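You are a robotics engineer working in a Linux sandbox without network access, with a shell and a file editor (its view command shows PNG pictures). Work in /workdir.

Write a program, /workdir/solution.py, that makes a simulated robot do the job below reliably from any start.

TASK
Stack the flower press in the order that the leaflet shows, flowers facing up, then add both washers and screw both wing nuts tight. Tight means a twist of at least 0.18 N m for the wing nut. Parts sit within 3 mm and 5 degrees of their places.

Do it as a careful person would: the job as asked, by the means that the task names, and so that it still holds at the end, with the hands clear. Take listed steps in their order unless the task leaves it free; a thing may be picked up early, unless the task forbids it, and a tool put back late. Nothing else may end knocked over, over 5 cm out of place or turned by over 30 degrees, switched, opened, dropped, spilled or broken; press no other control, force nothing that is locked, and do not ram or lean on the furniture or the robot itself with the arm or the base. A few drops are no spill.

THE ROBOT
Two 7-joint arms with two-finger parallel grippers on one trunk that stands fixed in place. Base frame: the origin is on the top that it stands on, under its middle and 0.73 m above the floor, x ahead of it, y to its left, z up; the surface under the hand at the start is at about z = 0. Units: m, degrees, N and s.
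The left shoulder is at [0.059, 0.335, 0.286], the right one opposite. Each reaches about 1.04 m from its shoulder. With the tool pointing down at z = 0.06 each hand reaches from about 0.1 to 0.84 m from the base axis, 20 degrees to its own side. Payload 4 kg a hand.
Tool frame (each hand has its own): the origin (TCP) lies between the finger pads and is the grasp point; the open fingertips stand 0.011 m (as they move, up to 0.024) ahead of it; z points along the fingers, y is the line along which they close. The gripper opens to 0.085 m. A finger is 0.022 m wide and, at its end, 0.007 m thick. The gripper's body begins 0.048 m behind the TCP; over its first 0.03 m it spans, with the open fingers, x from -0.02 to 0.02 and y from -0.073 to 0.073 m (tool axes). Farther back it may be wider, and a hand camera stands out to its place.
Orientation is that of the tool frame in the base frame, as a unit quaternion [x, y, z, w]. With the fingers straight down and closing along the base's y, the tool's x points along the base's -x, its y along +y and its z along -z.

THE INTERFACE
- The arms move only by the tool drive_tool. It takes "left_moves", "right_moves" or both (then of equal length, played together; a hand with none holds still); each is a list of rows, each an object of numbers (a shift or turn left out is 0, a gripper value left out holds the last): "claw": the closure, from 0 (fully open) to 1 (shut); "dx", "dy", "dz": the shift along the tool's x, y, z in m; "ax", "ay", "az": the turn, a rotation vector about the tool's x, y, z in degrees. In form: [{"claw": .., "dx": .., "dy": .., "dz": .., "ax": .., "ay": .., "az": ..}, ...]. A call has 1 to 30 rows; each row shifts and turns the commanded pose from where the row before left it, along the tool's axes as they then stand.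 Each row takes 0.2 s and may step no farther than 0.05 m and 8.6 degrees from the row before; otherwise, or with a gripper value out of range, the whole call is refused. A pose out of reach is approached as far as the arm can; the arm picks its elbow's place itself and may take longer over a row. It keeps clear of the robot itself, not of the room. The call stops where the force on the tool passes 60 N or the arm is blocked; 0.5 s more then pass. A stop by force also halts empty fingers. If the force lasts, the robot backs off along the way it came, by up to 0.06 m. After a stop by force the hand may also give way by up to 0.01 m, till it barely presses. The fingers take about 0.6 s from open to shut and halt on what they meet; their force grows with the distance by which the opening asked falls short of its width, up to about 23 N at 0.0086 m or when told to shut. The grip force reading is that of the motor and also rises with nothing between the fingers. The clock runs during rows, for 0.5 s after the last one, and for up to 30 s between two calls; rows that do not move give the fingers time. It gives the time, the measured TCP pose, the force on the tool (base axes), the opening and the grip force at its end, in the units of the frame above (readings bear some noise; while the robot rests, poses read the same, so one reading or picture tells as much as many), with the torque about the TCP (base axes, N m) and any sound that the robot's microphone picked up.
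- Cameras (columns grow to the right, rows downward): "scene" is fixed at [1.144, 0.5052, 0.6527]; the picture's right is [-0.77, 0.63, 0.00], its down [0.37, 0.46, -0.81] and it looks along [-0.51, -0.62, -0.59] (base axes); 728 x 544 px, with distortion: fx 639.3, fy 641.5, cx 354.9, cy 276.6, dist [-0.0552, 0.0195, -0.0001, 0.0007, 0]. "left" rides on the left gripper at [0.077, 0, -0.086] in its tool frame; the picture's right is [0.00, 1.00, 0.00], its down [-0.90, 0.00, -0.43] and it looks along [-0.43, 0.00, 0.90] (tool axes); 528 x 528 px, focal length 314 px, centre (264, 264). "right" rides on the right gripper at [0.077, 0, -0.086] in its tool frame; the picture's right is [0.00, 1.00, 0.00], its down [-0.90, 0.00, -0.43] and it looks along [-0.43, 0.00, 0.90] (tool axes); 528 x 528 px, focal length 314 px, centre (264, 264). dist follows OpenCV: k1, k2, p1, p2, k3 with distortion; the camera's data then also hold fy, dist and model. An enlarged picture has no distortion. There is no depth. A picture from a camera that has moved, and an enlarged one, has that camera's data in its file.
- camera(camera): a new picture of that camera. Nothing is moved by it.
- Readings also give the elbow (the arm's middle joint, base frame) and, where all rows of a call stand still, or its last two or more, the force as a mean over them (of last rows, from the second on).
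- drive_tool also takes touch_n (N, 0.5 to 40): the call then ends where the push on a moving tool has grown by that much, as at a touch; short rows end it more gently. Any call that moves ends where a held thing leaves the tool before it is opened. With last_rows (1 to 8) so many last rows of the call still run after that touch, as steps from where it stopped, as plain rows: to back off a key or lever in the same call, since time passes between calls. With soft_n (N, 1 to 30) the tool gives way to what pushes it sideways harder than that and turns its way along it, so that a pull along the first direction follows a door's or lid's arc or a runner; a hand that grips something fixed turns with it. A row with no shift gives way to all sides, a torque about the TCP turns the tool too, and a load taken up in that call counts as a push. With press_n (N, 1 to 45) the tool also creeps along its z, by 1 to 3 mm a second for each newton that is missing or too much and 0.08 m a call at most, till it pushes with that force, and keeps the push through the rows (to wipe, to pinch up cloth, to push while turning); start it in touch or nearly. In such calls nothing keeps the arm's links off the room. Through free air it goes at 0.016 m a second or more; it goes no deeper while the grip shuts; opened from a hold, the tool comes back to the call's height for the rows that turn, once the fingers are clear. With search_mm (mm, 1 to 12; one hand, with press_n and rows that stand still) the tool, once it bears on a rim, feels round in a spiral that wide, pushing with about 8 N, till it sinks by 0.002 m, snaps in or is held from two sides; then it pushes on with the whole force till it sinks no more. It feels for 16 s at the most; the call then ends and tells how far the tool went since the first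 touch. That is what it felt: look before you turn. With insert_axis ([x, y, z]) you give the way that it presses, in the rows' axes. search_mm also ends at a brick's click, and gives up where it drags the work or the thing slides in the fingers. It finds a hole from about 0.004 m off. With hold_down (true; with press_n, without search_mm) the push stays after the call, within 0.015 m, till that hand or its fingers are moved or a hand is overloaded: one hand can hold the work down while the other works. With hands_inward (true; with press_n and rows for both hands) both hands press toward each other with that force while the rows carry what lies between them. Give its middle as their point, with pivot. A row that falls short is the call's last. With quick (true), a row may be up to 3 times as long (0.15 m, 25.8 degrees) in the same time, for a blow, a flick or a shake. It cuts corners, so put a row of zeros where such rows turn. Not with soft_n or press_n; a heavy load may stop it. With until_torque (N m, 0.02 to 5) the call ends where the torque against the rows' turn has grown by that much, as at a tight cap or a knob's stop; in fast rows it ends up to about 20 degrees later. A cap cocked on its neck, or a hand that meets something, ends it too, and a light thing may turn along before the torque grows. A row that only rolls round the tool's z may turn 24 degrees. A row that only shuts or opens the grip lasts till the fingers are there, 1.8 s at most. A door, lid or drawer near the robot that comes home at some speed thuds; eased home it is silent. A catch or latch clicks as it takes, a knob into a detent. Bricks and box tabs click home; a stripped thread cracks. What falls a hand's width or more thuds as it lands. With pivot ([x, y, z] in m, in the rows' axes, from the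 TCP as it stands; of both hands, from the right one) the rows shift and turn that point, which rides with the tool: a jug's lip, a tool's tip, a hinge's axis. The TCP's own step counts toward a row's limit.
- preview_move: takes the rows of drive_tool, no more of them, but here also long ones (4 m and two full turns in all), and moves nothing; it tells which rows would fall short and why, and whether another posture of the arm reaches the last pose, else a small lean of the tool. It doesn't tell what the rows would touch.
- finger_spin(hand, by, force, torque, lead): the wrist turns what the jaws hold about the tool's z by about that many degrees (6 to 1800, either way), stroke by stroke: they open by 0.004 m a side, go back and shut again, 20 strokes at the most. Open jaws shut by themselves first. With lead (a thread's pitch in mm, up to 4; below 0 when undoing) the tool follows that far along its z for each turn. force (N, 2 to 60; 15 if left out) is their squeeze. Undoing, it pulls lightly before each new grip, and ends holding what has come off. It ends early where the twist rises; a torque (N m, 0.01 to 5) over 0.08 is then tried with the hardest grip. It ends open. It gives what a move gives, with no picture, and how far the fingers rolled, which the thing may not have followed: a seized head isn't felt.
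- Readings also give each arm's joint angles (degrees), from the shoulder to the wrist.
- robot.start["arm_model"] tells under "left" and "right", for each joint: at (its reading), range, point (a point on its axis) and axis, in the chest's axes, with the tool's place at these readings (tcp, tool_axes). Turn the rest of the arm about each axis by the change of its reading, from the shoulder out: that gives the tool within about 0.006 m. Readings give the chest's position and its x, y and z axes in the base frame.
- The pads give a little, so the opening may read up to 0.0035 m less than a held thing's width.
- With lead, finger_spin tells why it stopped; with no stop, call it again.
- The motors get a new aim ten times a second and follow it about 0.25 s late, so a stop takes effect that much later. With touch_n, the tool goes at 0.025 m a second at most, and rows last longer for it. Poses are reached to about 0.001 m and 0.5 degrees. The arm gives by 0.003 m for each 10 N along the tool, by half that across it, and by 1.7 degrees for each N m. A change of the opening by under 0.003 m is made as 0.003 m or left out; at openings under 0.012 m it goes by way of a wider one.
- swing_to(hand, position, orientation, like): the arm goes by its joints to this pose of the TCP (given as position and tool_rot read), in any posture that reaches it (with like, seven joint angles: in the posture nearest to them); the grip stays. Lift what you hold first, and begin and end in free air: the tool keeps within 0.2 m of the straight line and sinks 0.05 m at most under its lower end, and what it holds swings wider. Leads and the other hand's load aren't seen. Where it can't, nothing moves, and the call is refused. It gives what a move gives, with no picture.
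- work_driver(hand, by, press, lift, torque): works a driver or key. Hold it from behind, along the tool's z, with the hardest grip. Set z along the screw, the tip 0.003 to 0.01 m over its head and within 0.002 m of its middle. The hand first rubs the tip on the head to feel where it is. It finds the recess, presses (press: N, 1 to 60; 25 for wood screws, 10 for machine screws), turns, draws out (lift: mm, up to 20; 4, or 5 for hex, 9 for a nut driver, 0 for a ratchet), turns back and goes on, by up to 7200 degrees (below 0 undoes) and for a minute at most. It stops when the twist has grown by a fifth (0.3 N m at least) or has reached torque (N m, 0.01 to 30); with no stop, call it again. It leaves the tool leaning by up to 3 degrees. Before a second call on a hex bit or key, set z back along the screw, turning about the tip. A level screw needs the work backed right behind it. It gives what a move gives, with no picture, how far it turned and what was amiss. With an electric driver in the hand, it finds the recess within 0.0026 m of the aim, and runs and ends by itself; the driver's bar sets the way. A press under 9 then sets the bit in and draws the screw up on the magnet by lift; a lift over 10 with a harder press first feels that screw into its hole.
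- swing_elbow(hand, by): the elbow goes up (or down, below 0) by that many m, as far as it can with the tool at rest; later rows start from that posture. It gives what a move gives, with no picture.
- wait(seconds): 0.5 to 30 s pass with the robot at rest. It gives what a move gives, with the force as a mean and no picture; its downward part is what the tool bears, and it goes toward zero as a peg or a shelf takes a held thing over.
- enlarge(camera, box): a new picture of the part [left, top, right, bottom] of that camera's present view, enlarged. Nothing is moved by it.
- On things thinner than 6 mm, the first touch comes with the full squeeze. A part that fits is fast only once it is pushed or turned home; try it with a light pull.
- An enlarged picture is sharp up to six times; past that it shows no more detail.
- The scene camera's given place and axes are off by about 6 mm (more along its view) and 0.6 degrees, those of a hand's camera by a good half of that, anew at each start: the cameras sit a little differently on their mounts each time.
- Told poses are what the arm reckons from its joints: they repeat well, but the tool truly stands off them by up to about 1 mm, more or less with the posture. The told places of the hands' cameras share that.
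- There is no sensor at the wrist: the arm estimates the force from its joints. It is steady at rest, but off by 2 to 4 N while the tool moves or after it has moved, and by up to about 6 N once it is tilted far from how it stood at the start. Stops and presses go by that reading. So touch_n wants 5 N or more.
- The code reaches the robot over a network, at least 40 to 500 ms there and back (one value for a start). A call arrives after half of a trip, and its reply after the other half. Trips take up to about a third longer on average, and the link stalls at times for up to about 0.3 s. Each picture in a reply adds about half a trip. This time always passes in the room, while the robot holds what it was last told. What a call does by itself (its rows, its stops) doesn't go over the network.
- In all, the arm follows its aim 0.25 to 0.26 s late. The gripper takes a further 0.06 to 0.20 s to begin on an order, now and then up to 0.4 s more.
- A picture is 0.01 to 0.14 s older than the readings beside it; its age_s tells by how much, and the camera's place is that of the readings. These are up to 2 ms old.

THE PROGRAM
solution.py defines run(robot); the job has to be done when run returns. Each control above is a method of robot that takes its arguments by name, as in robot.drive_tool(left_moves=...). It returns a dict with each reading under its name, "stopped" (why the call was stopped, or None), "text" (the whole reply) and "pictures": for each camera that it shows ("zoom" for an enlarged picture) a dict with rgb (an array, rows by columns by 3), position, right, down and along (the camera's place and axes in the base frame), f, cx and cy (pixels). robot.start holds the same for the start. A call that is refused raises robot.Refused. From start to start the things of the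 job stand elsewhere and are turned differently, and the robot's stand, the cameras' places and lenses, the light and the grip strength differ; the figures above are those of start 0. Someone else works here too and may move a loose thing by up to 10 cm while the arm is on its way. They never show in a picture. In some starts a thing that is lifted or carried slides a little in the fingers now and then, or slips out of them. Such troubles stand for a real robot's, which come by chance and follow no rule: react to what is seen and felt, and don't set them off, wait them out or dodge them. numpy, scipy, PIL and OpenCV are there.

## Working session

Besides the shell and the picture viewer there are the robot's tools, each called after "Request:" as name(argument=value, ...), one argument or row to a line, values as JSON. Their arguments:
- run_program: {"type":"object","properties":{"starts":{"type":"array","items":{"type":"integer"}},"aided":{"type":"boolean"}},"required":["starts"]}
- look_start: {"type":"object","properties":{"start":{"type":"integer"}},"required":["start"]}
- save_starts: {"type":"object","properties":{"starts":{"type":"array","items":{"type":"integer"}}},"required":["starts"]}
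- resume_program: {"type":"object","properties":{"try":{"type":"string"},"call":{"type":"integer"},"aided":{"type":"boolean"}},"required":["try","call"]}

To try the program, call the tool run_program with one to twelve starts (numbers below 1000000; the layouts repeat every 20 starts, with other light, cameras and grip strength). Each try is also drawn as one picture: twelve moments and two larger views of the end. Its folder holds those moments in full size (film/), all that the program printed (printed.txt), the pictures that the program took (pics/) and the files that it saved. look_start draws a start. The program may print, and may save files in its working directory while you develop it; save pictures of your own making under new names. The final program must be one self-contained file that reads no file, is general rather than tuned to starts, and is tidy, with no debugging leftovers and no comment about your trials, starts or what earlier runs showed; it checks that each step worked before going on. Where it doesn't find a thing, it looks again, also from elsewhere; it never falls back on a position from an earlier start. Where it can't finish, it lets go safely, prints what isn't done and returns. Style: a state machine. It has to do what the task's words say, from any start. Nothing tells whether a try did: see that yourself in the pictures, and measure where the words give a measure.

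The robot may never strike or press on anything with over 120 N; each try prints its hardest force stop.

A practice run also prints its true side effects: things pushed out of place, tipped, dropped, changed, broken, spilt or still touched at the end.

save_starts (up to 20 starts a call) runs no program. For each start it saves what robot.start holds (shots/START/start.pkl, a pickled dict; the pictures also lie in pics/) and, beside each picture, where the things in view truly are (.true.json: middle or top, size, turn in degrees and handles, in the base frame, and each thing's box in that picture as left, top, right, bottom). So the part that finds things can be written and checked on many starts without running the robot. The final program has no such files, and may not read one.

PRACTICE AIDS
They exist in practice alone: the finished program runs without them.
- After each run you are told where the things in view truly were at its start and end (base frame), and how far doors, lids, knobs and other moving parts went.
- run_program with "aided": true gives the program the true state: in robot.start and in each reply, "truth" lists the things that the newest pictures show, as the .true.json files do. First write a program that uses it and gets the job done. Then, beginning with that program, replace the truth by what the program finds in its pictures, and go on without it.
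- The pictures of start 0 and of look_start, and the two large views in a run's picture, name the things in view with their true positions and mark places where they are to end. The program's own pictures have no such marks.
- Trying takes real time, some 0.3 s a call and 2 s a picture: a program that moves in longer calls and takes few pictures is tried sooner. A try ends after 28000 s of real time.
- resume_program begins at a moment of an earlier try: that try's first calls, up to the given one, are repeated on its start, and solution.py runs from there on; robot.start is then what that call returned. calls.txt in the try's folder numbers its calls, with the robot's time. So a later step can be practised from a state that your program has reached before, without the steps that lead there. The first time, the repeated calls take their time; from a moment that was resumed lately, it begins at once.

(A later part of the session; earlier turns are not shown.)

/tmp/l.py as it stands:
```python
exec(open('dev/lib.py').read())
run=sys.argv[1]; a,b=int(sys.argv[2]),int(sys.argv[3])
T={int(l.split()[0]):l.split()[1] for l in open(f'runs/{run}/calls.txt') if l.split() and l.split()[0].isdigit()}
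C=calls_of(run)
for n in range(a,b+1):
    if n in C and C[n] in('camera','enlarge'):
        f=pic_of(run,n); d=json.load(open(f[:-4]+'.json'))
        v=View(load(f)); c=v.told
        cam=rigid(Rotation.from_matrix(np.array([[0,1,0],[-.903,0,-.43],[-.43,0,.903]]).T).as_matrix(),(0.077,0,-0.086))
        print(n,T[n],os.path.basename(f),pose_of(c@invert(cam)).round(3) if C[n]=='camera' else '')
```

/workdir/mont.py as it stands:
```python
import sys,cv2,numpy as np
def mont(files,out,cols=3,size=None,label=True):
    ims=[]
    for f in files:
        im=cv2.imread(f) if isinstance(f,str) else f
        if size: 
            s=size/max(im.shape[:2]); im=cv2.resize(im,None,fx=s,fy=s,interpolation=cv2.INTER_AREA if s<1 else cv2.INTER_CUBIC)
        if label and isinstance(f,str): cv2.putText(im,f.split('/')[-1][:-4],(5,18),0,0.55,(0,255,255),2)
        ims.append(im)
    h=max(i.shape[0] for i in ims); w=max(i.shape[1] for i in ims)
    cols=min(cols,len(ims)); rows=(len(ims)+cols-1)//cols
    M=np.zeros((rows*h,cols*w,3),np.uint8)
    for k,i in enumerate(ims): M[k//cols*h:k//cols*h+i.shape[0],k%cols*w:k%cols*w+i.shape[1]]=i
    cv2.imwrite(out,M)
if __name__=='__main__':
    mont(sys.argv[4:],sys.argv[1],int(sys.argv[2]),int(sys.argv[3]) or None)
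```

View /workdir/runs/055_start3005/film.png

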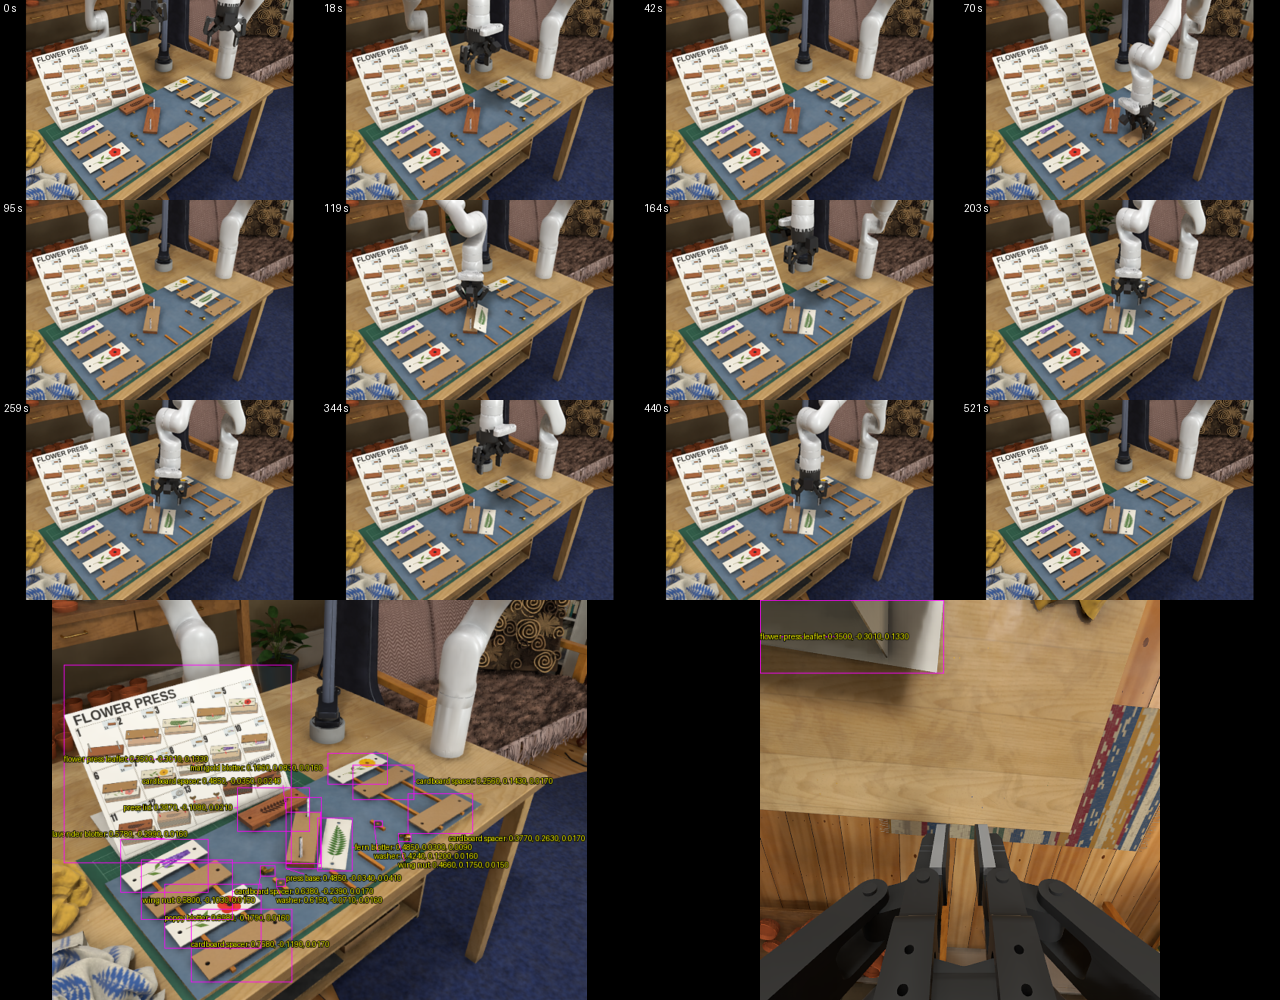

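View /workdir/runs/055_start3009/film.png

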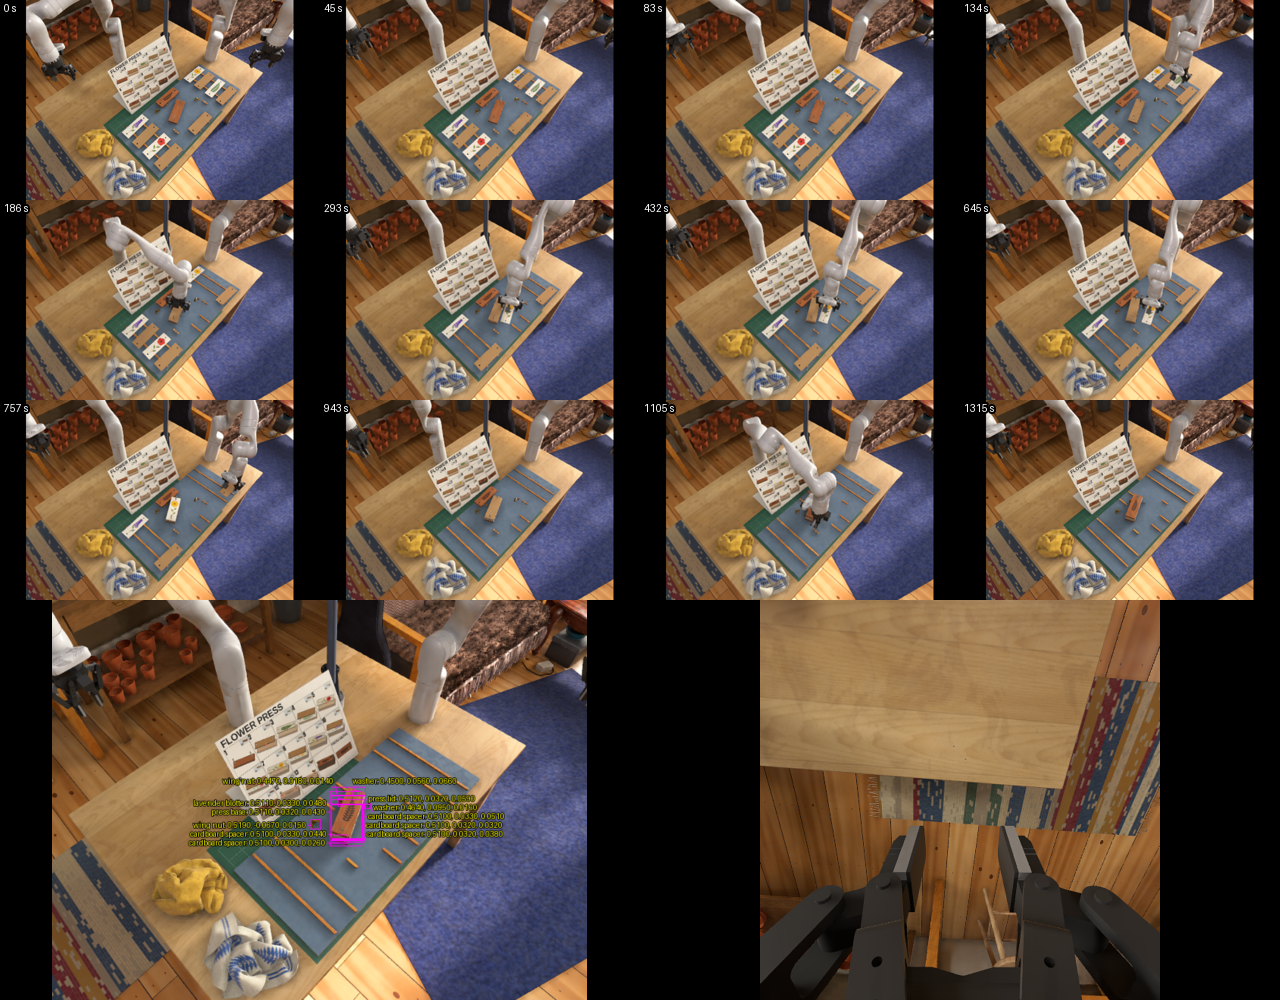

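View /workdir/runs/055_start3018/film.png

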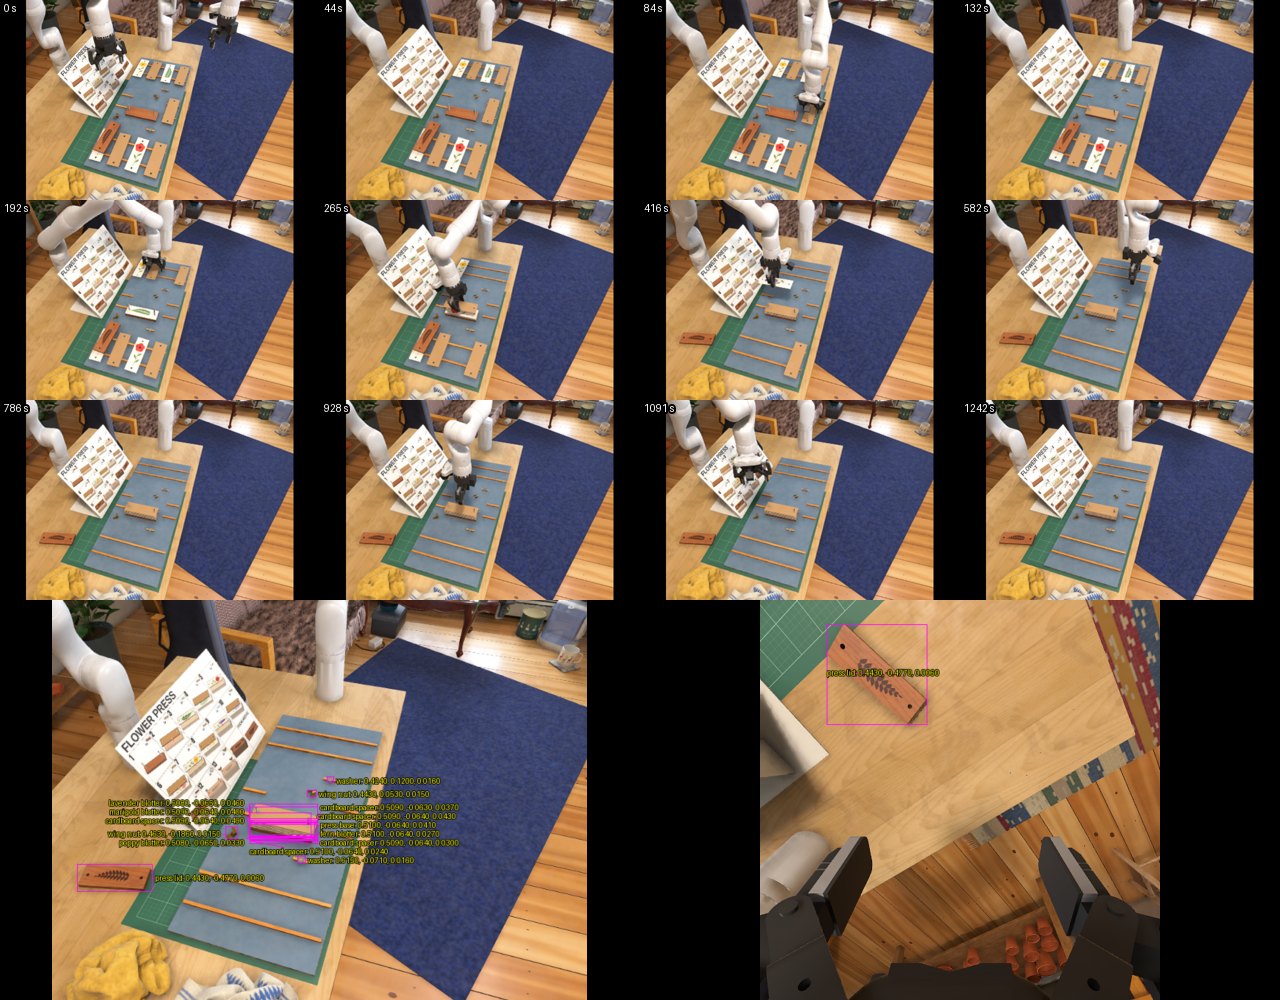

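```bash
cd /workdir && sed -n 85,150p runs/055_start3005/calls.txt; python3 /tmp/l.py 055_start3005 85 150; cat final.py
```

```text
85 121.4 s drive_tool
86 121.5 s camera
87 124.8 s drive_tool
88 124.9 s camera
89 138.6 s drive_tool
90 138.7 s camera
91 144.3 s drive_tool
92 145.6 s drive_tool
93 146.4 s drive_tool
94 147.8 s drive_tool
95 149.0 s drive_tool
96 150.1 s drive_tool
97 155.4 s drive_tool
98 161.3 s drive_tool
99 161.4 s camera
100 164.2 s drive_tool
101 164.3 s camera
102 172.9 s drive_tool
103 172.9 s camera
104 177.9 s drive_tool
105 179.3 s drive_tool
106 180.1 s drive_tool
107 181.5 s drive_tool
108 182.5 s drive_tool
109 183.4 s drive_tool
110 187.7 s drive_tool
111 192.5 s drive_tool
112 192.6 s camera
113 194.7 s drive_tool
114 194.8 s camera
115 203.2 s drive_tool
116 203.3 s camera
117 209.2 s drive_tool
118 210.6 s drive_tool
119 211.4 s drive_tool
120 212.9 s drive_tool
121 213.9 s drive_tool
122 215.7 s drive_tool
123 218.7 s drive_tool
124 218.8 s camera
125 220.7 s drive_tool
126 220.8 s camera
127 229.5 s drive_tool
128 229.6 s camera
129 236.6 s drive_tool
130 238.1 s drive_tool
131 238.9 s drive_tool
132 240.4 s drive_tool
133 241.6 s drive_tool
134 243.3 s drive_tool
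135 245.2 s drive_tool
136 245.3 s camera
137 248.3 s drive_tool
138 248.4 s camera
139 259.3 s drive_tool
140 259.3 s camera
141 263.7 s drive_tool
142 265.1 s drive_tool
143 265.9 s drive_tool
144 267.4 s drive_tool
145 268.3 s drive_tool
146 269.5 s drive_tool
147 274.6 s drive_tool
148 274.7 s camera
149 276.2 s drive_tool
150 276.3 s camera
86 121.5 106_right.png [  0.47   -0.019   0.159 -47.45    0.359]
88 124.9 108_right.png [ 0.482 -0.036  0.258 46.044  0.264]
90 138.7 111_right.png [ 0.476  0.001  0.116 -2.407  0.223]
99 161.4 122_left.png [  0.484  -0.015   0.162 -92.399  -0.03 ]
101 164.3 125_left.png [   0.479   -0.001    0.26  -133.848    0.406]
103 172.9 128_left.png [  0.485   0.029   0.118 174.418   0.293]
112 192.6 139_left.png [ 0.468 -0.048  0.16  42.488 -0.039]
114 194.8 141_left.png [ 0.485  0.029  0.258 45.842  0.109]
116 203.3 144_left.png [ 0.484  0.032  0.117 -5.2    0.101]
124 218.8 153_left.png [ 0.483 -0.056  0.159 87.379  0.063]
126 220.8 155_left.png [ 0.485  0.032  0.259 45.848 -0.25 ]
128 229.6 158_left.png [ 0.486  0.031  0.118 -5.062 -0.249]
136 245.3 167_left.png [  0.47   -0.021   0.158 -47.29   -0.273]
138 248.4 169_left.png [   0.485    0.031    0.259 -134.318   -0.291]
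140 259.3 172_left.png [ 0.486  0.031  0.117 -5.295  0.326]
148 274.7 181_left.png [  0.505  -0.037   0.159 177.654   0.106]
150 276.3 183_left.png [   0.485    0.031    0.259 -163.966   -0.085]
import glob,re,ast
s=''.join(open(f).read() for f in sorted(glob.glob('/workdir/dev/p[0-9]*.py')))
s=''.join(l for l in s.splitlines(True) if not re.match(r'\s*(note|note_state|rep|show)\(',l))
for a,b in (("    def run(self, state):\n","    def run(self):\n        state = self.next_step\n"),("    job = Job(robot)\n    job.run(job.next_step)\n","    Job(robot).run()\n")):
    assert s.count(a)==1,a; s=s.replace(a,b)
ast.parse(s); open('/workdir/solution.py','w').write(s)
```

```bash
cd /workdir && grep -h "slipped" runs/05[0-25]_*/printed.txt | sort | uniq -c; for r in runs/05[0-25]_*; do n=$(grep -c "slipped" $r/printed.txt); echo -n "$(basename $r):$n "; done; echo; python3 /tmp/l.py 055_start3009 150 680 | grep -v zoom
```

```text
      2 Setback: the fern slipped out of the fingers.
      2 Setback: the lid slipped out of the fingers.
      2 Setback: the marigold slipped out of the fingers.
      1 Setback: the nut slipped out of the fingers.
      1 Setback: the spacer slipped out of the fingers.
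      1 Setback: the washer slipped out of the fingers.
050_start1001:0 050_start1010:0 050_start1012:0 050_start1014:0 050_start1019:0 050_start1020:0 050_start1022:0 050_start1033:1 051_start1043:0 051_start1044:0 051_start1045:0 051_start1046:0 051_start1047:0 051_start1048:0 051_start1049:0 051_start1051:0 051_start1055:1 051_start1057:0 051_start1058:0 052_start2000:0 052_start2001:1 052_start2002:0 052_start2003:0 052_start2010:0 052_start2012:0 052_start2014:0 052_start2016:0 052_start2017:0 052_start2018:0 052_start2019:1 052_start2033:0 055_start3001:0 055_start3004:0 055_start3005:1 055_start3006:0 055_start3007:0 055_start3008:0 055_start3009:2 055_start3011:0 055_start3015:0 055_start3018:2 055_start3019:0 055_start3033:0 
152 231.0 183_right.png [  0.505   0.132   0.174 -22.76   -0.154]
163 238.9 194_right.png [  0.519   0.048   0.085 -22.706  -0.66 ]
167 244.2 199_right.png [  0.52    0.049   0.127 -22.709  -0.562]
169 247.7 201_right.png [  0.233   0.189   0.115 -45.451  -0.074]
177 262.3 210_right.png [  0.514   0.067   0.159 -67.47   -0.235]
181 276.7 215_left.png [   0.505    0.131    0.258 -133.797    0.213]
183 287.3 217_left.png [  0.519   0.118   0.117 -19.891  -0.238]
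191 304.4 226_left.png [   0.528    0.066    0.158 -112.248   -0.307]
193 306.1 228_left.png [   0.519    0.117    0.259 -133.913   -0.38 ]
195 316.2 231_left.png [  0.519   0.116   0.117 -19.804  -0.209]
203 329.6 239_left.png [ 0.502  0.039  0.158 22.608  0.107]
205 331.6 241_left.png [ 0.521  0.117  0.26  46.062  0.356]
207 341.9 244_left.png [  0.518   0.119   0.118 -19.958  -0.759]
214 361.4 252_left.png [ 0.513  0.029  0.16  67.498  0.084]
216 363.4 254_left.png [ 0.523  0.121  0.259 45.853  0.003]
218 378.2 256_left.png [  0.516   0.102   0.117 159.001   0.345]
226 394.4 265_left.png [  0.513   0.065   0.16  -67.332  -0.365]
228 397.5 267_left.png [   0.52     0.047    0.259 -133.992   -0.082]
230 409.6 270_left.png [  0.509   0.045   0.161 -60.43   -0.033]
232 412.6 272_left.png [   0.514    0.098    0.259 -134.198   -0.19 ]
234 425.5 274_left.png [  0.518   0.106   0.117 -20.941  -0.137]
245 454.6 286_right.png [  0.541   0.022   0.162 164.828   0.048]
249 471.3 291_left.png [   0.519    0.106    0.26  -163.968    0.236]
251 483.4 293_left.png [  0.517   0.106   0.117 158.876   0.207]
260 505.2 303_right.png [ 0.513  0.007  0.158 74.696 -0.438]
262 507.3 305_right.png [ 0.48   0.068  0.253 46.044 12.021]
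264 518.1 308_right.png [  0.518   0.105   0.116 159.346   0.318]
272 543.0 316_left.png [ 0.513  0.007  0.161 74.879 -0.352]
274 545.8 319_left.png [ 0.519  0.106  0.259 46.235 -0.276]
276 556.7 321_left.png [  0.525   0.12    0.117 -20.211  -0.247]
283 573.1 328_left.png [   0.535    0.037    0.157 -150.028    0.429]
285 575.7 331_left.png [   0.527    0.12     0.258 -133.697    0.363]
288 594.6 334_right.png [  0.524   0.114   0.121 159.22    0.085]
296 621.1 343_left.png [  0.507   0.046   0.161 -60.252  -0.342]
298 624.8 345_left.png [   0.523    0.116    0.258 -133.82     0.215]
300 638.0 347_left.png [  0.526   0.126   0.117 -22.254  -0.425]
306 651.7 354_left.png [  0.493   0.107   0.175 -15.015  -0.485]
315 658.0 363_left.png [  0.517   0.027   0.092 -15.011   0.049]
323 670.8 371_left.png [   0.517    0.027    0.26  -134.127    0.2  ]
325 679.1 373_left.png [   0.536    0.036    0.161 -150.421    0.009]
327 680.9 376_left.png [   0.514    0.095    0.26  -133.752   -0.008]
329 690.1 378_left.png [  0.356   0.301   0.118 -44.211 -17.952]
335 702.1 384_left.png [  0.534   0.093   0.183 -15.268 -18.106]
348 711.5 397_left.png [  0.525   0.025   0.092 -15.539 -21.451]
352 715.9 401_left.png [  0.527   0.026   0.13  -15.562 -21.352]
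354 719.3 404_left.png [ 0.727  0.24   0.119 45.119 -0.004]
356 723.1 406_left.png [ 0.614  0.278  0.166 46.116  0.055]
358 726.3 408_left.png [ 0.748  0.209  0.117 45.099  9.803]
361 732.0 411_left.png [  0.507   0.046   0.16  -60.57   -0.077]
363 735.8 413_left.png [ 0.712  0.172  0.254 45.962 11.77 ]
365 745.9 415_left.png [  0.414   0.365   0.117 -47.099  -9.669]
371 759.8 422_left.png [  0.517   0.101   0.181 -15.699 -10.411]
383 768.3 434_left.png [  0.521   0.026   0.087 -15.632 -10.523]
387 773.2 438_left.png [  0.521   0.027   0.128 -15.736 -10.57 ]
391 786.8 442_right.png [  0.613  -0.195   0.115 136.618  -0.078]
397 797.4 448_right.png [  0.542  -0.052   0.173 164.199   0.371]
406 804.2 458_right.png [  0.518   0.027   0.085 163.671   0.413]
410 808.5 462_right.png [  0.517   0.027   0.128 164.264  -0.06 ]
413 818.5 465_left.png [ 0.775  0.198  0.117 49.482 19.765]
415 823.6 467_left.png [  0.786  -0.005   0.118 -46.993  28.208]
421 835.3 473_left.png [  0.414  -0.016   0.143 -15.737  27.856]
431 844.3 484_left.png [  0.507   0.031   0.089 -15.855  26.801]
435 848.6 488_left.png [  0.507   0.031   0.129 -16.283  27.252]
437 851.9 490_left.png [  0.436   0.031   0.138 -43.03   -0.125]
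439 855.9 492_left.png [  0.421  -0.004   0.118 -44.507  -0.099]
448 879.3 501_right.png [  0.535   0.023   0.16  164.168   0.006]
450 881.2 503_right.png [   0.429   -0.009    0.258 -163.521   -0.022]
453 896.1 507_right.png [  0.404  -0.001   0.116 -41.691  43.942]
461 914.0 515_right.png [  0.527   0.009   0.159 119.359  -0.14 ]
463 916.9 517_right.png [ 0.422 -0.019  0.259 46.013 -0.094]
465 927.3 519_right.png [  0.405  -0.001   0.115 -41.832  44.257]
475 956.8 530_right.png [  0.528   0.009   0.16  118.909  -0.189]
477 960.0 532_right.png [ 0.422 -0.019  0.259 76.28   0.019]
479 970.7 534_right.png [  0.416  -0.013   0.116 137.664  -0.001]
486 991.1 541_right.png [  0.543  -0.054   0.175 163.795   0.261]
498 1000.5 554_right.png [  0.536   0.018   0.092 157.247   0.611]
502 1004.5 558_right.png [  0.536   0.018   0.128 157.189   0.618]
504 1008.5 560_right.png [ 0.319  0.21   0.253 46.146 11.921]
507 1018.1 563_left.png [ 0.457  0.224  0.117 50.147 -0.376]
539 1064.9 596_right.png [  0.496   0.078   0.255 -73.617  11.727]
543 1071.0 600_right.png [  0.355   0.251   0.233 -13.787  25.154]
552 1090.8 609_right.png [  0.496   0.079   0.252 -74.039  11.879]
554 1097.2 611_right.png [ 0.647  0.033  0.117 40.319  9.855]
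580 1129.4 638_right.png [  0.463   0.215   0.145 -20.358  45.973]
583 1138.6 641_left.png [ 0.473  0.208  0.259 46.117 -0.049]
586 1147.9 644_right.png [ 0.636 -0.098  0.252 45.85  11.783]
588 1150.8 646_right.png [ 0.516  0.093  0.257 45.912 -0.108]
590 1153.1 648_right.png [ 0.32   0.211  0.252 45.781 11.661]
593 1167.7 652_left.png [  0.834   0.02    0.117 -42.979  35.834]
599 1183.6 658_right.png [ 0.761 -0.059  0.234 45.929 24.911]
604 1189.8 663_right.png [ 0.687 -0.135  0.235 46.09  24.867]
610 1203.3 669_left.png [  0.66   -0.03    0.236 -73.829  24.906]
615 1211.4 674_left.png [   0.587    0.032    0.259 -163.728    0.02 ]
617 1213.9 676_left.png [   0.477    0.065    0.15  -159.643   36.569]
632 1234.4 692_left.png [ 0.477  0.065  0.26  46.373 -0.288]
634 1237.3 694_left.png [ 0.462  0.072  0.15  10.072 36.93 ]
652 1267.7 712_right.png [ 0.39  -0.006  0.235 46.092 24.824]
654 1271.6 714_right.png [  0.468   0.071   0.147 100.028  46.001]
673 1305.2 734_right.png [   0.471    0.071    0.257 -164.093    0.086]
675 1309.3 736_right.png [  0.474   0.075   0.147 150.006  46.019]
```

```bash
cd /workdir && python3 /tmp/l.py 055_start3018 130 330 | grep -v zoom
```

```text
131 207.7 155_right.png [ 0.51  -0.066  0.088 46.263 -0.329]
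135 212.1 159_right.png [ 0.51  -0.066  0.128 46.273 -0.29 ]
137 214.0 162_right.png [ 0.627 -0.169  0.258 43.974 -0.15 ]
140 224.3 165_left.png [  0.692  -0.173   0.116 -47.247  27.619]
146 235.3 172_left.png [ 0.4   -0.08   0.142 46.707 28.199]
155 240.3 182_left.png [ 0.504 -0.072  0.086 46.376 27.778]
159 244.4 186_left.png [ 0.504 -0.072  0.13  46.408 27.74 ]
161 248.2 188_left.png [  0.379   0.261   0.116 -47.289  -9.643]
167 258.1 195_left.png [   0.476   -0.001    0.181 -133.947   -9.889]
180 267.5 209_left.png [   0.508   -0.068    0.087 -133.455  -10.165]
184 271.8 213_left.png [   0.508   -0.067    0.13  -133.719  -10.18 ]
187 281.6 217_right.png [  0.194   0.084   0.118 -45.936  -0.218]
193 292.2 223_right.png [ 0.428 -0.049  0.174 46.764  0.113]
202 297.6 233_right.png [ 0.51  -0.065  0.086 46.375 -0.42 ]
206 301.8 237_right.png [ 0.509 -0.065  0.128 46.757 -0.407]
208 305.4 239_right.png [  0.636  -0.237   0.115 -43.566   9.758]
214 316.7 246_right.png [ 0.417 -0.063  0.164 46.584  9.976]
224 323.6 256_right.png [ 0.507 -0.068  0.085 46.186  9.662]
228 327.5 260_right.png [ 0.508 -0.068  0.128 46.626  9.656]
230 329.2 262_right.png [ 0.473 -0.01   0.258 44.332 -0.169]
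232 333.8 265_right.png [ 0.322  0.148  0.259 44.273 -0.178]
234 338.9 267_right.png [ 0.627 -0.168  0.258 44.334 -0.186]
236 346.8 269_right.png [  0.556  -0.264   0.116 130.678   0.21 ]
247 372.8 282_left.png [  0.51   -0.044   0.162 -88.452   0.029]
249 375.8 284_left.png [   0.474   -0.011    0.26  -136.086    0.222]
252 393.2 288_right.png [  0.556  -0.267   0.116 130.716   0.076]
254 402.7 290_right.png [  0.577  -0.299   0.117 -43.923  -0.144]
260 416.2 297_right.png [ 0.426 -0.049  0.173 46.321  0.107]
270 423.9 307_right.png [ 0.507 -0.065  0.085 46.273  0.076]
274 427.7 311_right.png [ 0.507 -0.066  0.128 46.204  0.121]
277 436.9 314_left.png [  0.751  -0.114   0.118 -47.395  27.792]
283 448.4 321_left.png [   0.519    0.048    0.142 -133.742   27.848]
292 455.2 330_left.png [   0.516   -0.057    0.088 -133.932   27.701]
296 459.0 334_left.png [   0.516   -0.057    0.13  -133.982   27.689]
299 469.0 338_right.png [ 0.321  0.147  0.258 44.139 -0.171]
301 474.4 340_right.png [ 0.627 -0.17   0.258 44.057 -0.202]
303 479.0 342_right.png [ 0.473 -0.011  0.259 44.11  -0.189]
307 491.2 347_left.png [ 0.489 -0.064  0.162  1.356 -0.079]
309 494.2 349_left.png [ 0.474 -0.011  0.259 43.837 -0.224]
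312 512.0 352_right.png [ 0.321  0.146  0.258 44.06   0.051]
314 523.1 355_right.png [ 0.626 -0.168  0.259 44.049  0.064]
317 538.8 358_left.png [ 0.475 -0.011  0.259 44.067 -0.174]
320 550.8 362_left.png [ 0.509 -0.084  0.161 91.39  -0.034]
322 553.1 364_left.png [ 0.475 -0.01   0.26  43.949 -0.08 ]
324 563.9 366_left.png [ 0.326  0.198  0.236 74.156 25.097]
326 572.7 368_left.png [  0.679  -0.11    0.236 -15.843  24.825]
328 582.5 371_left.png [ 0.568  0.08   0.26  44.269  0.028]
```

```bash
cd /workdir && R=runs/055_start3009/pics; python3 mont.py v/a17_1.png 4 400 $R/215_left.png $R/217_left.png $R/272_left.png $R/345_left.png $R/371_left.png $R/503_right.png $R/532_right.png $R/596_right.png $R/646_right.png $R/676_left.png $R/692_left.png $R/734_right.png; sed -n 236,256p runs/055_start3018/calls.txt; grep -n "^def \|^class \|^    def " dev/p5_job.py | wc -l; cat dev/e11.py
```

```text
236 346.8 s camera
237 349.9 s drive_tool
238 351.4 s drive_tool
239 352.9 s drive_tool
240 355.2 s drive_tool
241 359.2 s drive_tool
242 362.6 s swing_to
243 364.2 s drive_tool
244 365.6 s drive_tool
245 368.1 s drive_tool
246 372.7 s drive_tool
247 372.8 s camera
248 375.7 s drive_tool
249 375.8 s camera
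250 389.1 s drive_tool
251 393.1 s drive_tool
252 393.2 s camera
253 402.6 s drive_tool
254 402.7 s camera
255 407.8 s drive_tool
256 409.3 s drive_tool
92
class Exp(Job):
    def plan_steps(self, order): self.steps=[("washer",1),("washer",-1),("nut",1),("nut",-1)]
    def check_washer(self): return self.step_done() if getattr(self,'threaded',-1)==self.done else self.search
    def thread_washer(self):
        r=Job.thread_washer(self); self.threaded=self.done; return r
    def washer_plans(self,washer):
        rail=bearing(self.room.board[:3,1])
        for p in Job.washer_plans(self,washer):
            g=p.poses[1]
            if g[4] in CORNER_LEANS and (self.done==1 or abs(wrap(g[3]+90-rail,180))<16): p.cost-=4
            yield p
    def start_nut(self):
        arm=self.arm
        plans=[Plan(arm,[raised(p,CARRY_Z),p],0.03) for x in (-0.3,-0.2,-0.1,0,0.1,0.2,0.3) for y in (-0.2,) for az in range(0,360,45) for l in (0,25) for p in [np.array([*apply(self.room.board,(x,y,0))[:2],0.035,az,l])]]
        plan=self.go(self.choose(plans)); arm.move(plan.poses[1],touch_n=6); arm.release(0.03,CARRY_Z)
        return self.step_done()
def run(robot):
    job=Exp(Counted(robot)); job.run(job.next_step); print('\n'*0)
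```

View /workdir/v/a17_1.png

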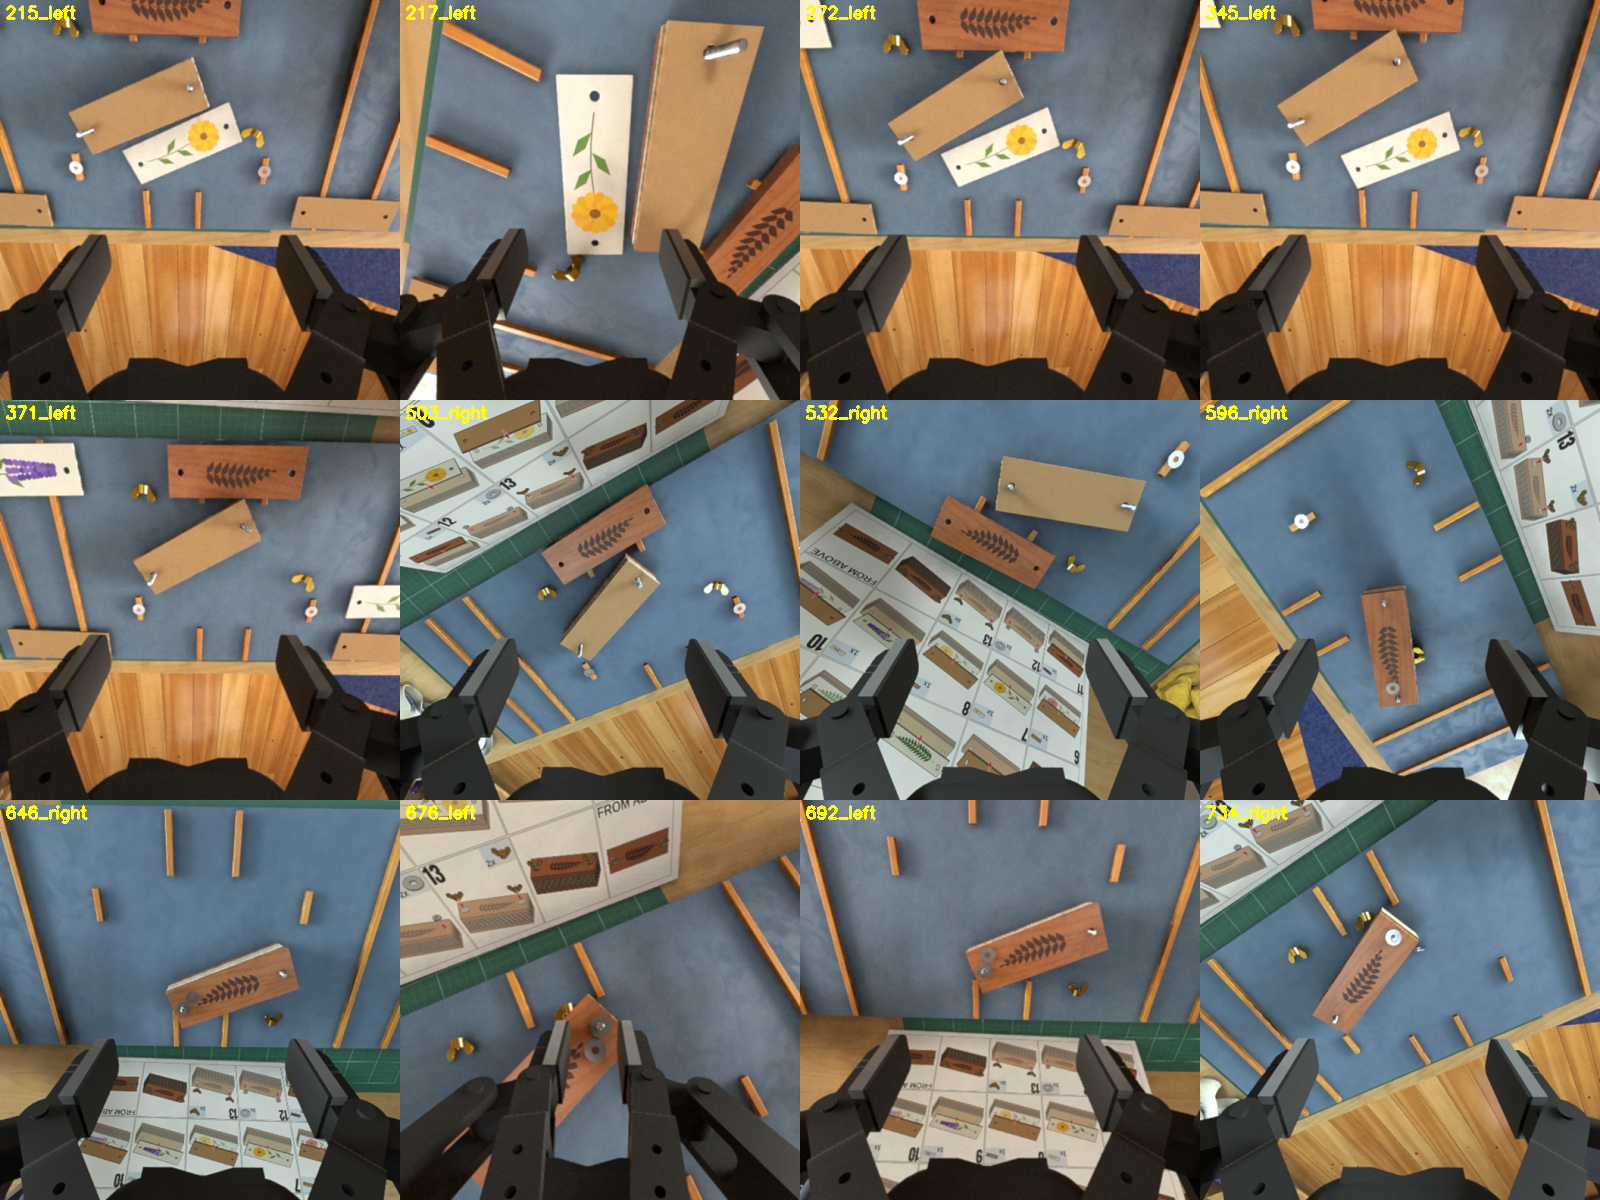

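```bash
cd /workdir && R=runs/055_start3009/pics; python3 /tmp/l.py 055_start3009 486 585 | awk '{print $1,$2,$3}' | tr '\n' ';'; sed -n 502,545p runs/055_start3009/calls.txt | tr '\n' ';'; python3 mont.py v/a17_2.png 5 330 $(python3 /tmp/l.py 055_start3009 498 545 | awk -v r=$R '{print r"/"$3}')
```

```text
486 991.1 541_right.png;487 991.5 542_zoom.png;488 991.8 543_zoom.png;489 992.4 544_zoom.png;490 992.7 545_zoom.png;495 998.0 551_zoom.png;498 1000.5 554_right.png;502 1004.5 558_right.png;504 1008.5 560_right.png;507 1018.1 563_left.png;508 1018.5 564_zoom.png;510 1020.6 566_zoom.png;520 1033.0 576_zoom.png;529 1044.0 585_zoom.png;532 1048.7 589_zoom.png;534 1050.7 591_zoom.png;539 1064.9 596_right.png;541 1068.1 598_zoom.png;543 1071.0 600_right.png;552 1090.8 609_right.png;554 1097.2 611_right.png;555 1097.6 612_zoom.png;557 1103.2 614_zoom.png;567 1115.6 625_zoom.png;574 1122.7 632_zoom.png;578 1126.0 636_zoom.png;580 1129.4 638_right.png;583 1138.6 641_left.png;502 1004.5 s camera;503 1008.3 s drive_tool;504 1008.5 s camera;505 1014.8 s drive_tool;506 1017.9 s drive_tool;507 1018.1 s camera;508 1018.5 s enlarge;509 1020.4 s drive_tool;510 1020.6 s enlarge;511 1022.4 s drive_tool;512 1023.5 s drive_tool;513 1024.4 s drive_tool;514 1025.3 s drive_tool;515 1026.2 s drive_tool;516 1027.2 s drive_tool;517 1028.5 s drive_tool;518 1030.3 s drive_tool;519 1032.8 s drive_tool;520 1033.0 s enlarge;521 1034.0 s drive_tool;522 1035.7 s drive_tool;523 1036.6 s drive_tool;524 1037.5 s drive_tool;525 1038.4 s drive_tool;526 1039.8 s drive_tool;527 1042.6 s drive_tool;528 1043.8 s drive_tool;529 1044.0 s enlarge;530 1045.1 s drive_tool;531 1048.5 s drive_tool;532 1048.7 s enlarge;533 1050.4 s drive_tool;534 1050.7 s enlarge;535 1055.0 s drive_tool;536 1056.1 s drive_tool;537 1059.8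 s drive_tool;538 1064.7 s drive_tool;539 1064.9 s camera;540 1067.9 s drive_tool;541 1068.1 s enlarge;542 1070.8 s drive_tool;543 1071.0 s camera;544 1073.6 s drive_tool;545 1075.2 s drive_tool;
```

View /workdir/v/a17_2.png

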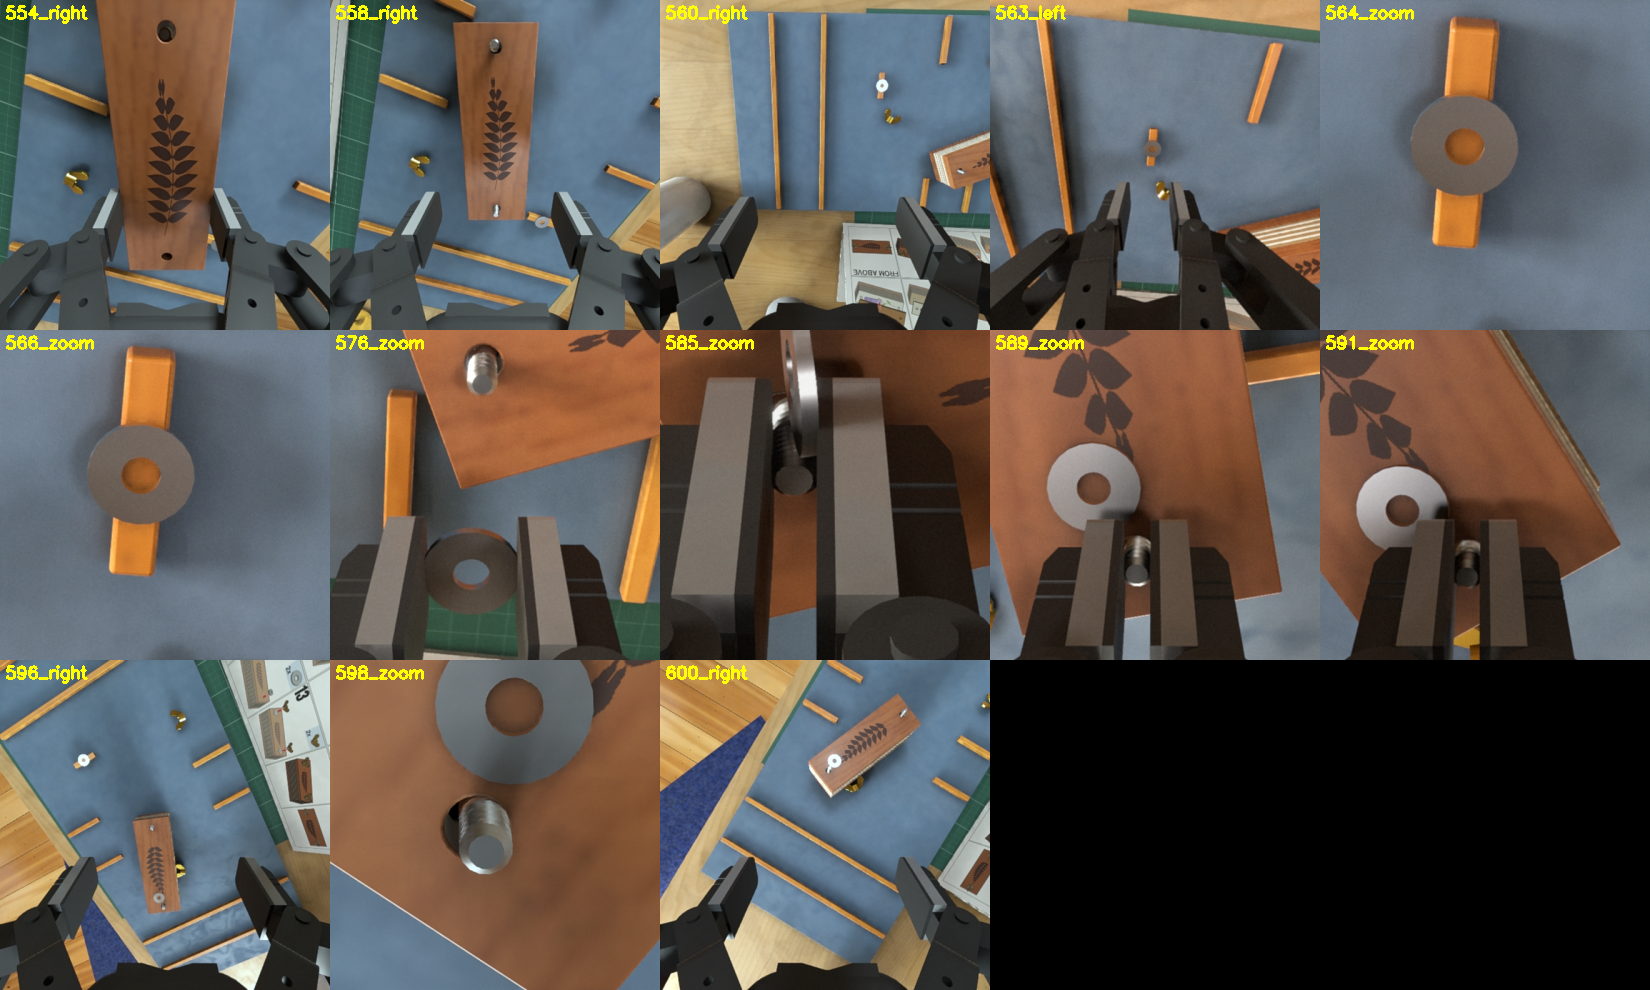

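```bash
cd /workdir && cat > dev/e12.py <<'E'
import numpy as np
def run(robot):
    def show(r,tag):
        print(tag,r['left_position'],r['left_ft_force'],r['left_gripper_width'],(r['stopped'] or '')[:40],flush=True)
    def truth():
        r=robot.camera(camera='scene')
        print('   ',[(t['name'][:8],t['centre'],t['yaw']) for t in r['truth'] if 'fern' in t['name'] or 'base' in t['name']],flush=True)
    def go(rows,tag,**k):
        r=robot.drive_tool(left_moves=rows,**k); show(r,tag); return r
    truth()
    go([{'claw':1-0.034/0.085}],'open')
    go([{'dz':0.035}]*2,'down')
    for slide,extra in (({'dy':0.005},0),({'dx':0.005},0),({'az':4.0},0),({'dy':-0.003},-0.001),({'dx':-0.005,'az':-4.0},0.002)):
        go([{'dz':0.025}],'touch',touch_n=6)
        if extra: go([{'dz':extra}],'extra')
        go([slide]*4,'slide %s'%slide)
        go([{'dz':-0.012}],'up')
        truth()
    go([{'dz':-0.04}]*2,'up')
E
cp dev/e12.py solution.py
```

```text
(no output)
```

Request:
resume_program(
  try="055_start3005",
  call=103,
  aided=true,
)

```text
start 3005: the program ran to its end; ended at 197 s after 26 calls; force stops 0; side effects: none; picture: runs/056_start3005/film.png
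truly, at the start (base frame, m): press base middle [0.485, -0.034, 0.041], turned -3.0 degrees; cardboard spacer middle [0.758, -0.119, 0.017], turned 133.0 degrees; fern blotter middle [0.316, 0.203, 0.016], turned 136.0 degrees; cardboard spacer middle [0.256, 0.143, 0.017], turned 134.0 degrees; poppy blotter middle [0.698, -0.179, 0.016], turned 133.0 degrees; cardboard spacer middle [0.638, -0.239, 0.017], turned 136.0 degrees; marigold blotter middle [0.196, 0.083, 0.016], turned 134.0 degrees; cardboard spacer middle [0.377, 0.263, 0.017], turned 133.0 degrees; lavender blotter middle [0.578, -0.299, 0.016], turned 136.0 degrees; cardboard spacer middle [0.567, 0.072, 0.017], turned 134.0 degrees; press lid middle [0.387, -0.108, 0.021], turned 135.0 degrees; washer middle [0.615, -0.071, 0.016], turned 135.0 degrees; washer middle [0.424, 0.12, 0.016], turned 135.0 degrees; wing nut middle [0.581, -0.101, 0.015], turned -123.0 degrees; wing nut middle [0.468, 0.175, 0.015], turned 20.0 degrees; flower press leaflet middle [0.35, -0.301, 0.133], turned 132.0 degrees
truly, at the end (base frame, m): press base middle [0.485, -0.034, 0.041], turned -3.0 degrees; cardboard spacer middle [0.758, -0.119, 0.017], turned 133.0 degrees; fern blotter middle [0.49, 0.03, 0.009], turned 176.0 degrees; cardboard spacer middle [0.256, 0.143, 0.017], turned 134.0 degrees; poppy blotter middle [0.698, -0.179, 0.016], turned 133.0 degrees; cardboard spacer middle [0.638, -0.239, 0.017], turned 136.0 degrees; marigold blotter middle [0.196, 0.083, 0.016], turned 134.0 degrees; cardboard spacer middle [0.377, 0.263, 0.017], turned 133.0 degrees; lavender blotter middle [0.578, -0.299, 0.016], turned 136.0 degrees; cardboard spacer middle [0.486, -0.035, 0.024], turned 177.0 degrees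; press lid middle [0.387, -0.108, 0.021], turned 135.0 degrees; washer middle [0.615, -0.071, 0.016], turned 135.0 degrees; washer middle [0.424, 0.12, 0.016], turned 135.0 degrees; wing nut middle [0.58, -0.103, 0.015], turned -123.0 degrees; wing nut middle [0.466, 0.175, 0.015], turned 20.0 degrees; blue project board middle [0.477, -0.018, 0.008], turned 135.0 degrees
    [('press ba', [0.485, -0.034, 0.041], -3.0), ('fern blo', [0.485, 0.03, 0.009], 175.0)]
open [0.4851, 0.0293, 0.1163] [0.7, -0.7, 0.3] 0.0344 
down [0.485, 0.0292, 0.0461] [2.1, 0.5, 0.1] 0.0344 
touch [0.4849, 0.0294, 0.0334] [0.0, 0.2, 2.8] 0.0344 stopped in row 1 (left hand): the force 
slide {'dy': 0.005} [0.4874, 0.0494, 0.0333] [0.3, -1.6, 0.9] 0.0344 
up [0.4868, 0.0495, 0.0447] [0.4, -0.2, -0.1] 0.0344 
    [('press ba', [0.485, -0.034, 0.041], -3.0), ('fern blo', [0.485, 0.031, 0.009], 175.0)]
touch [0.4868, 0.0498, 0.0331] [0.3, 0.2, 1.2] 0.0344 stopped in row 1 (left hand): the force 
slide {'dx': 0.005} [0.4674, 0.0514, 0.0334] [2.3, -0.7, -0.4] 0.0344 
up [0.4671, 0.0516, 0.0454] [1.6, -1.1, -1.4] 0.0344 
    [('press ba', [0.485, -0.034, 0.041], -3.0), ('fern blo', [0.481, 0.031, 0.009], 175.0)]
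touch [0.4674, 0.0512, 0.0334] [0.1, -1.1, 2.4] 0.0344 stopped in row 1 (left hand): the force 
slide {'az': 4.0} [0.4675, 0.051, 0.0336] [2.0, 0.1, 1.3] 0.0344 
up [0.4671, 0.051, 0.0452] [1.1, -0.1, -1.0] 0.0344 
    [('press ba', [0.485, -0.034, 0.041], -3.0), ('fern blo', [0.481, 0.031, 0.009], 175.0)]
touch [0.4673, 0.051, 0.0331] [0.7, -0.4, 0.8] 0.0344 stopped in row 1 (left hand): the force 
extra [0.4674, 0.051, 0.0343] [0.8, -0.2, -0.1] 0.0344 
slide {'dy': -0.003} [0.4625, 0.04, 0.0342] [0.8, 2.3, 0.2] 0.0344 
up [0.4629, 0.0401, 0.0462] [0.3, 0.3, 0.3] 0.0344 
    [('press ba', [0.485, -0.034, 0.041], -3.0), ('fern blo', [0.481, 0.031, 0.009], 175.0)]
touch [0.4626, 0.0396, 0.0334] [0.1, 0.6, 2.0] 0.0344 stopped in row 1 (left hand): the force 
extra [0.4628, 0.0396, 0.0332] [-0.4, 1.0, 5.3] 0.0344 
slide {'dx': -0.005, 'az': -4.0} [0.4812, 0.0342, 0.0332] [-2.5, 0.6, 4.9] 0.0344 
up [0.4818, 0.0353, 0.0426] [0.2, -0.1, 1.1] 0.0344 
    [('press ba', [0.485, -0.034, 0.041], -3.0), ('fern blo', [0.49, 0.03, 0.009], 176.0)]
up [0.482, 0.0346, 0.1236] [0.2, -0.3, -1.1] 0.0344
```

```bash
cd /workdir && cat > dev/e12.py <<'E'
import numpy as np
def run(robot):
    def show(r,tag):
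        print(tag,r['left_position'],r['left_ft_force'],r['left_gripper_width'],(r['stopped'] or '')[:20],flush=True)
    def truth():
        r=robot.camera(camera='scene')
        print('   ',[(t['name'][:8],t['centre'],t['yaw']) for t in r['truth'] if 'fern' in t['name']],flush=True)
    def go(rows,tag=None,**k):
        r=robot.drive_tool(left_moves=rows,**k)
        if tag: show(r,tag)
        return r
    truth()
    go([{'claw':1-0.034/0.085}])
    go([{'dz':0.035}]*2)
    for opening,slide,n,extra in ((0.034,{'dx':0.005},4,0.005),(0.034,{'dx':-0.005},4,0.010),(0.034,{'dx':0.001},20,0.005),(0.034,{'dx':-0.02},1,0.005),(0.0,{'dy':0.004},4,0.005),(0.0,{'dy':-0.001},12,0.010),(0.0,{'dx':0.002},10,0.003)):
        go([{'claw':1-opening/0.085}])
        go([{'dz':0.025}],touch_n=6)
        go([{'dz':extra}],'extra %s %s'%(opening,extra))
        go([slide]*n,'slide %s x %d'%(slide,n))
        go([{'dz':-0.012-extra}])
        truth()
    go([{'dz':-0.04}]*2)
E
cp dev/e12.py solution.py
```

```text
(no output)
```

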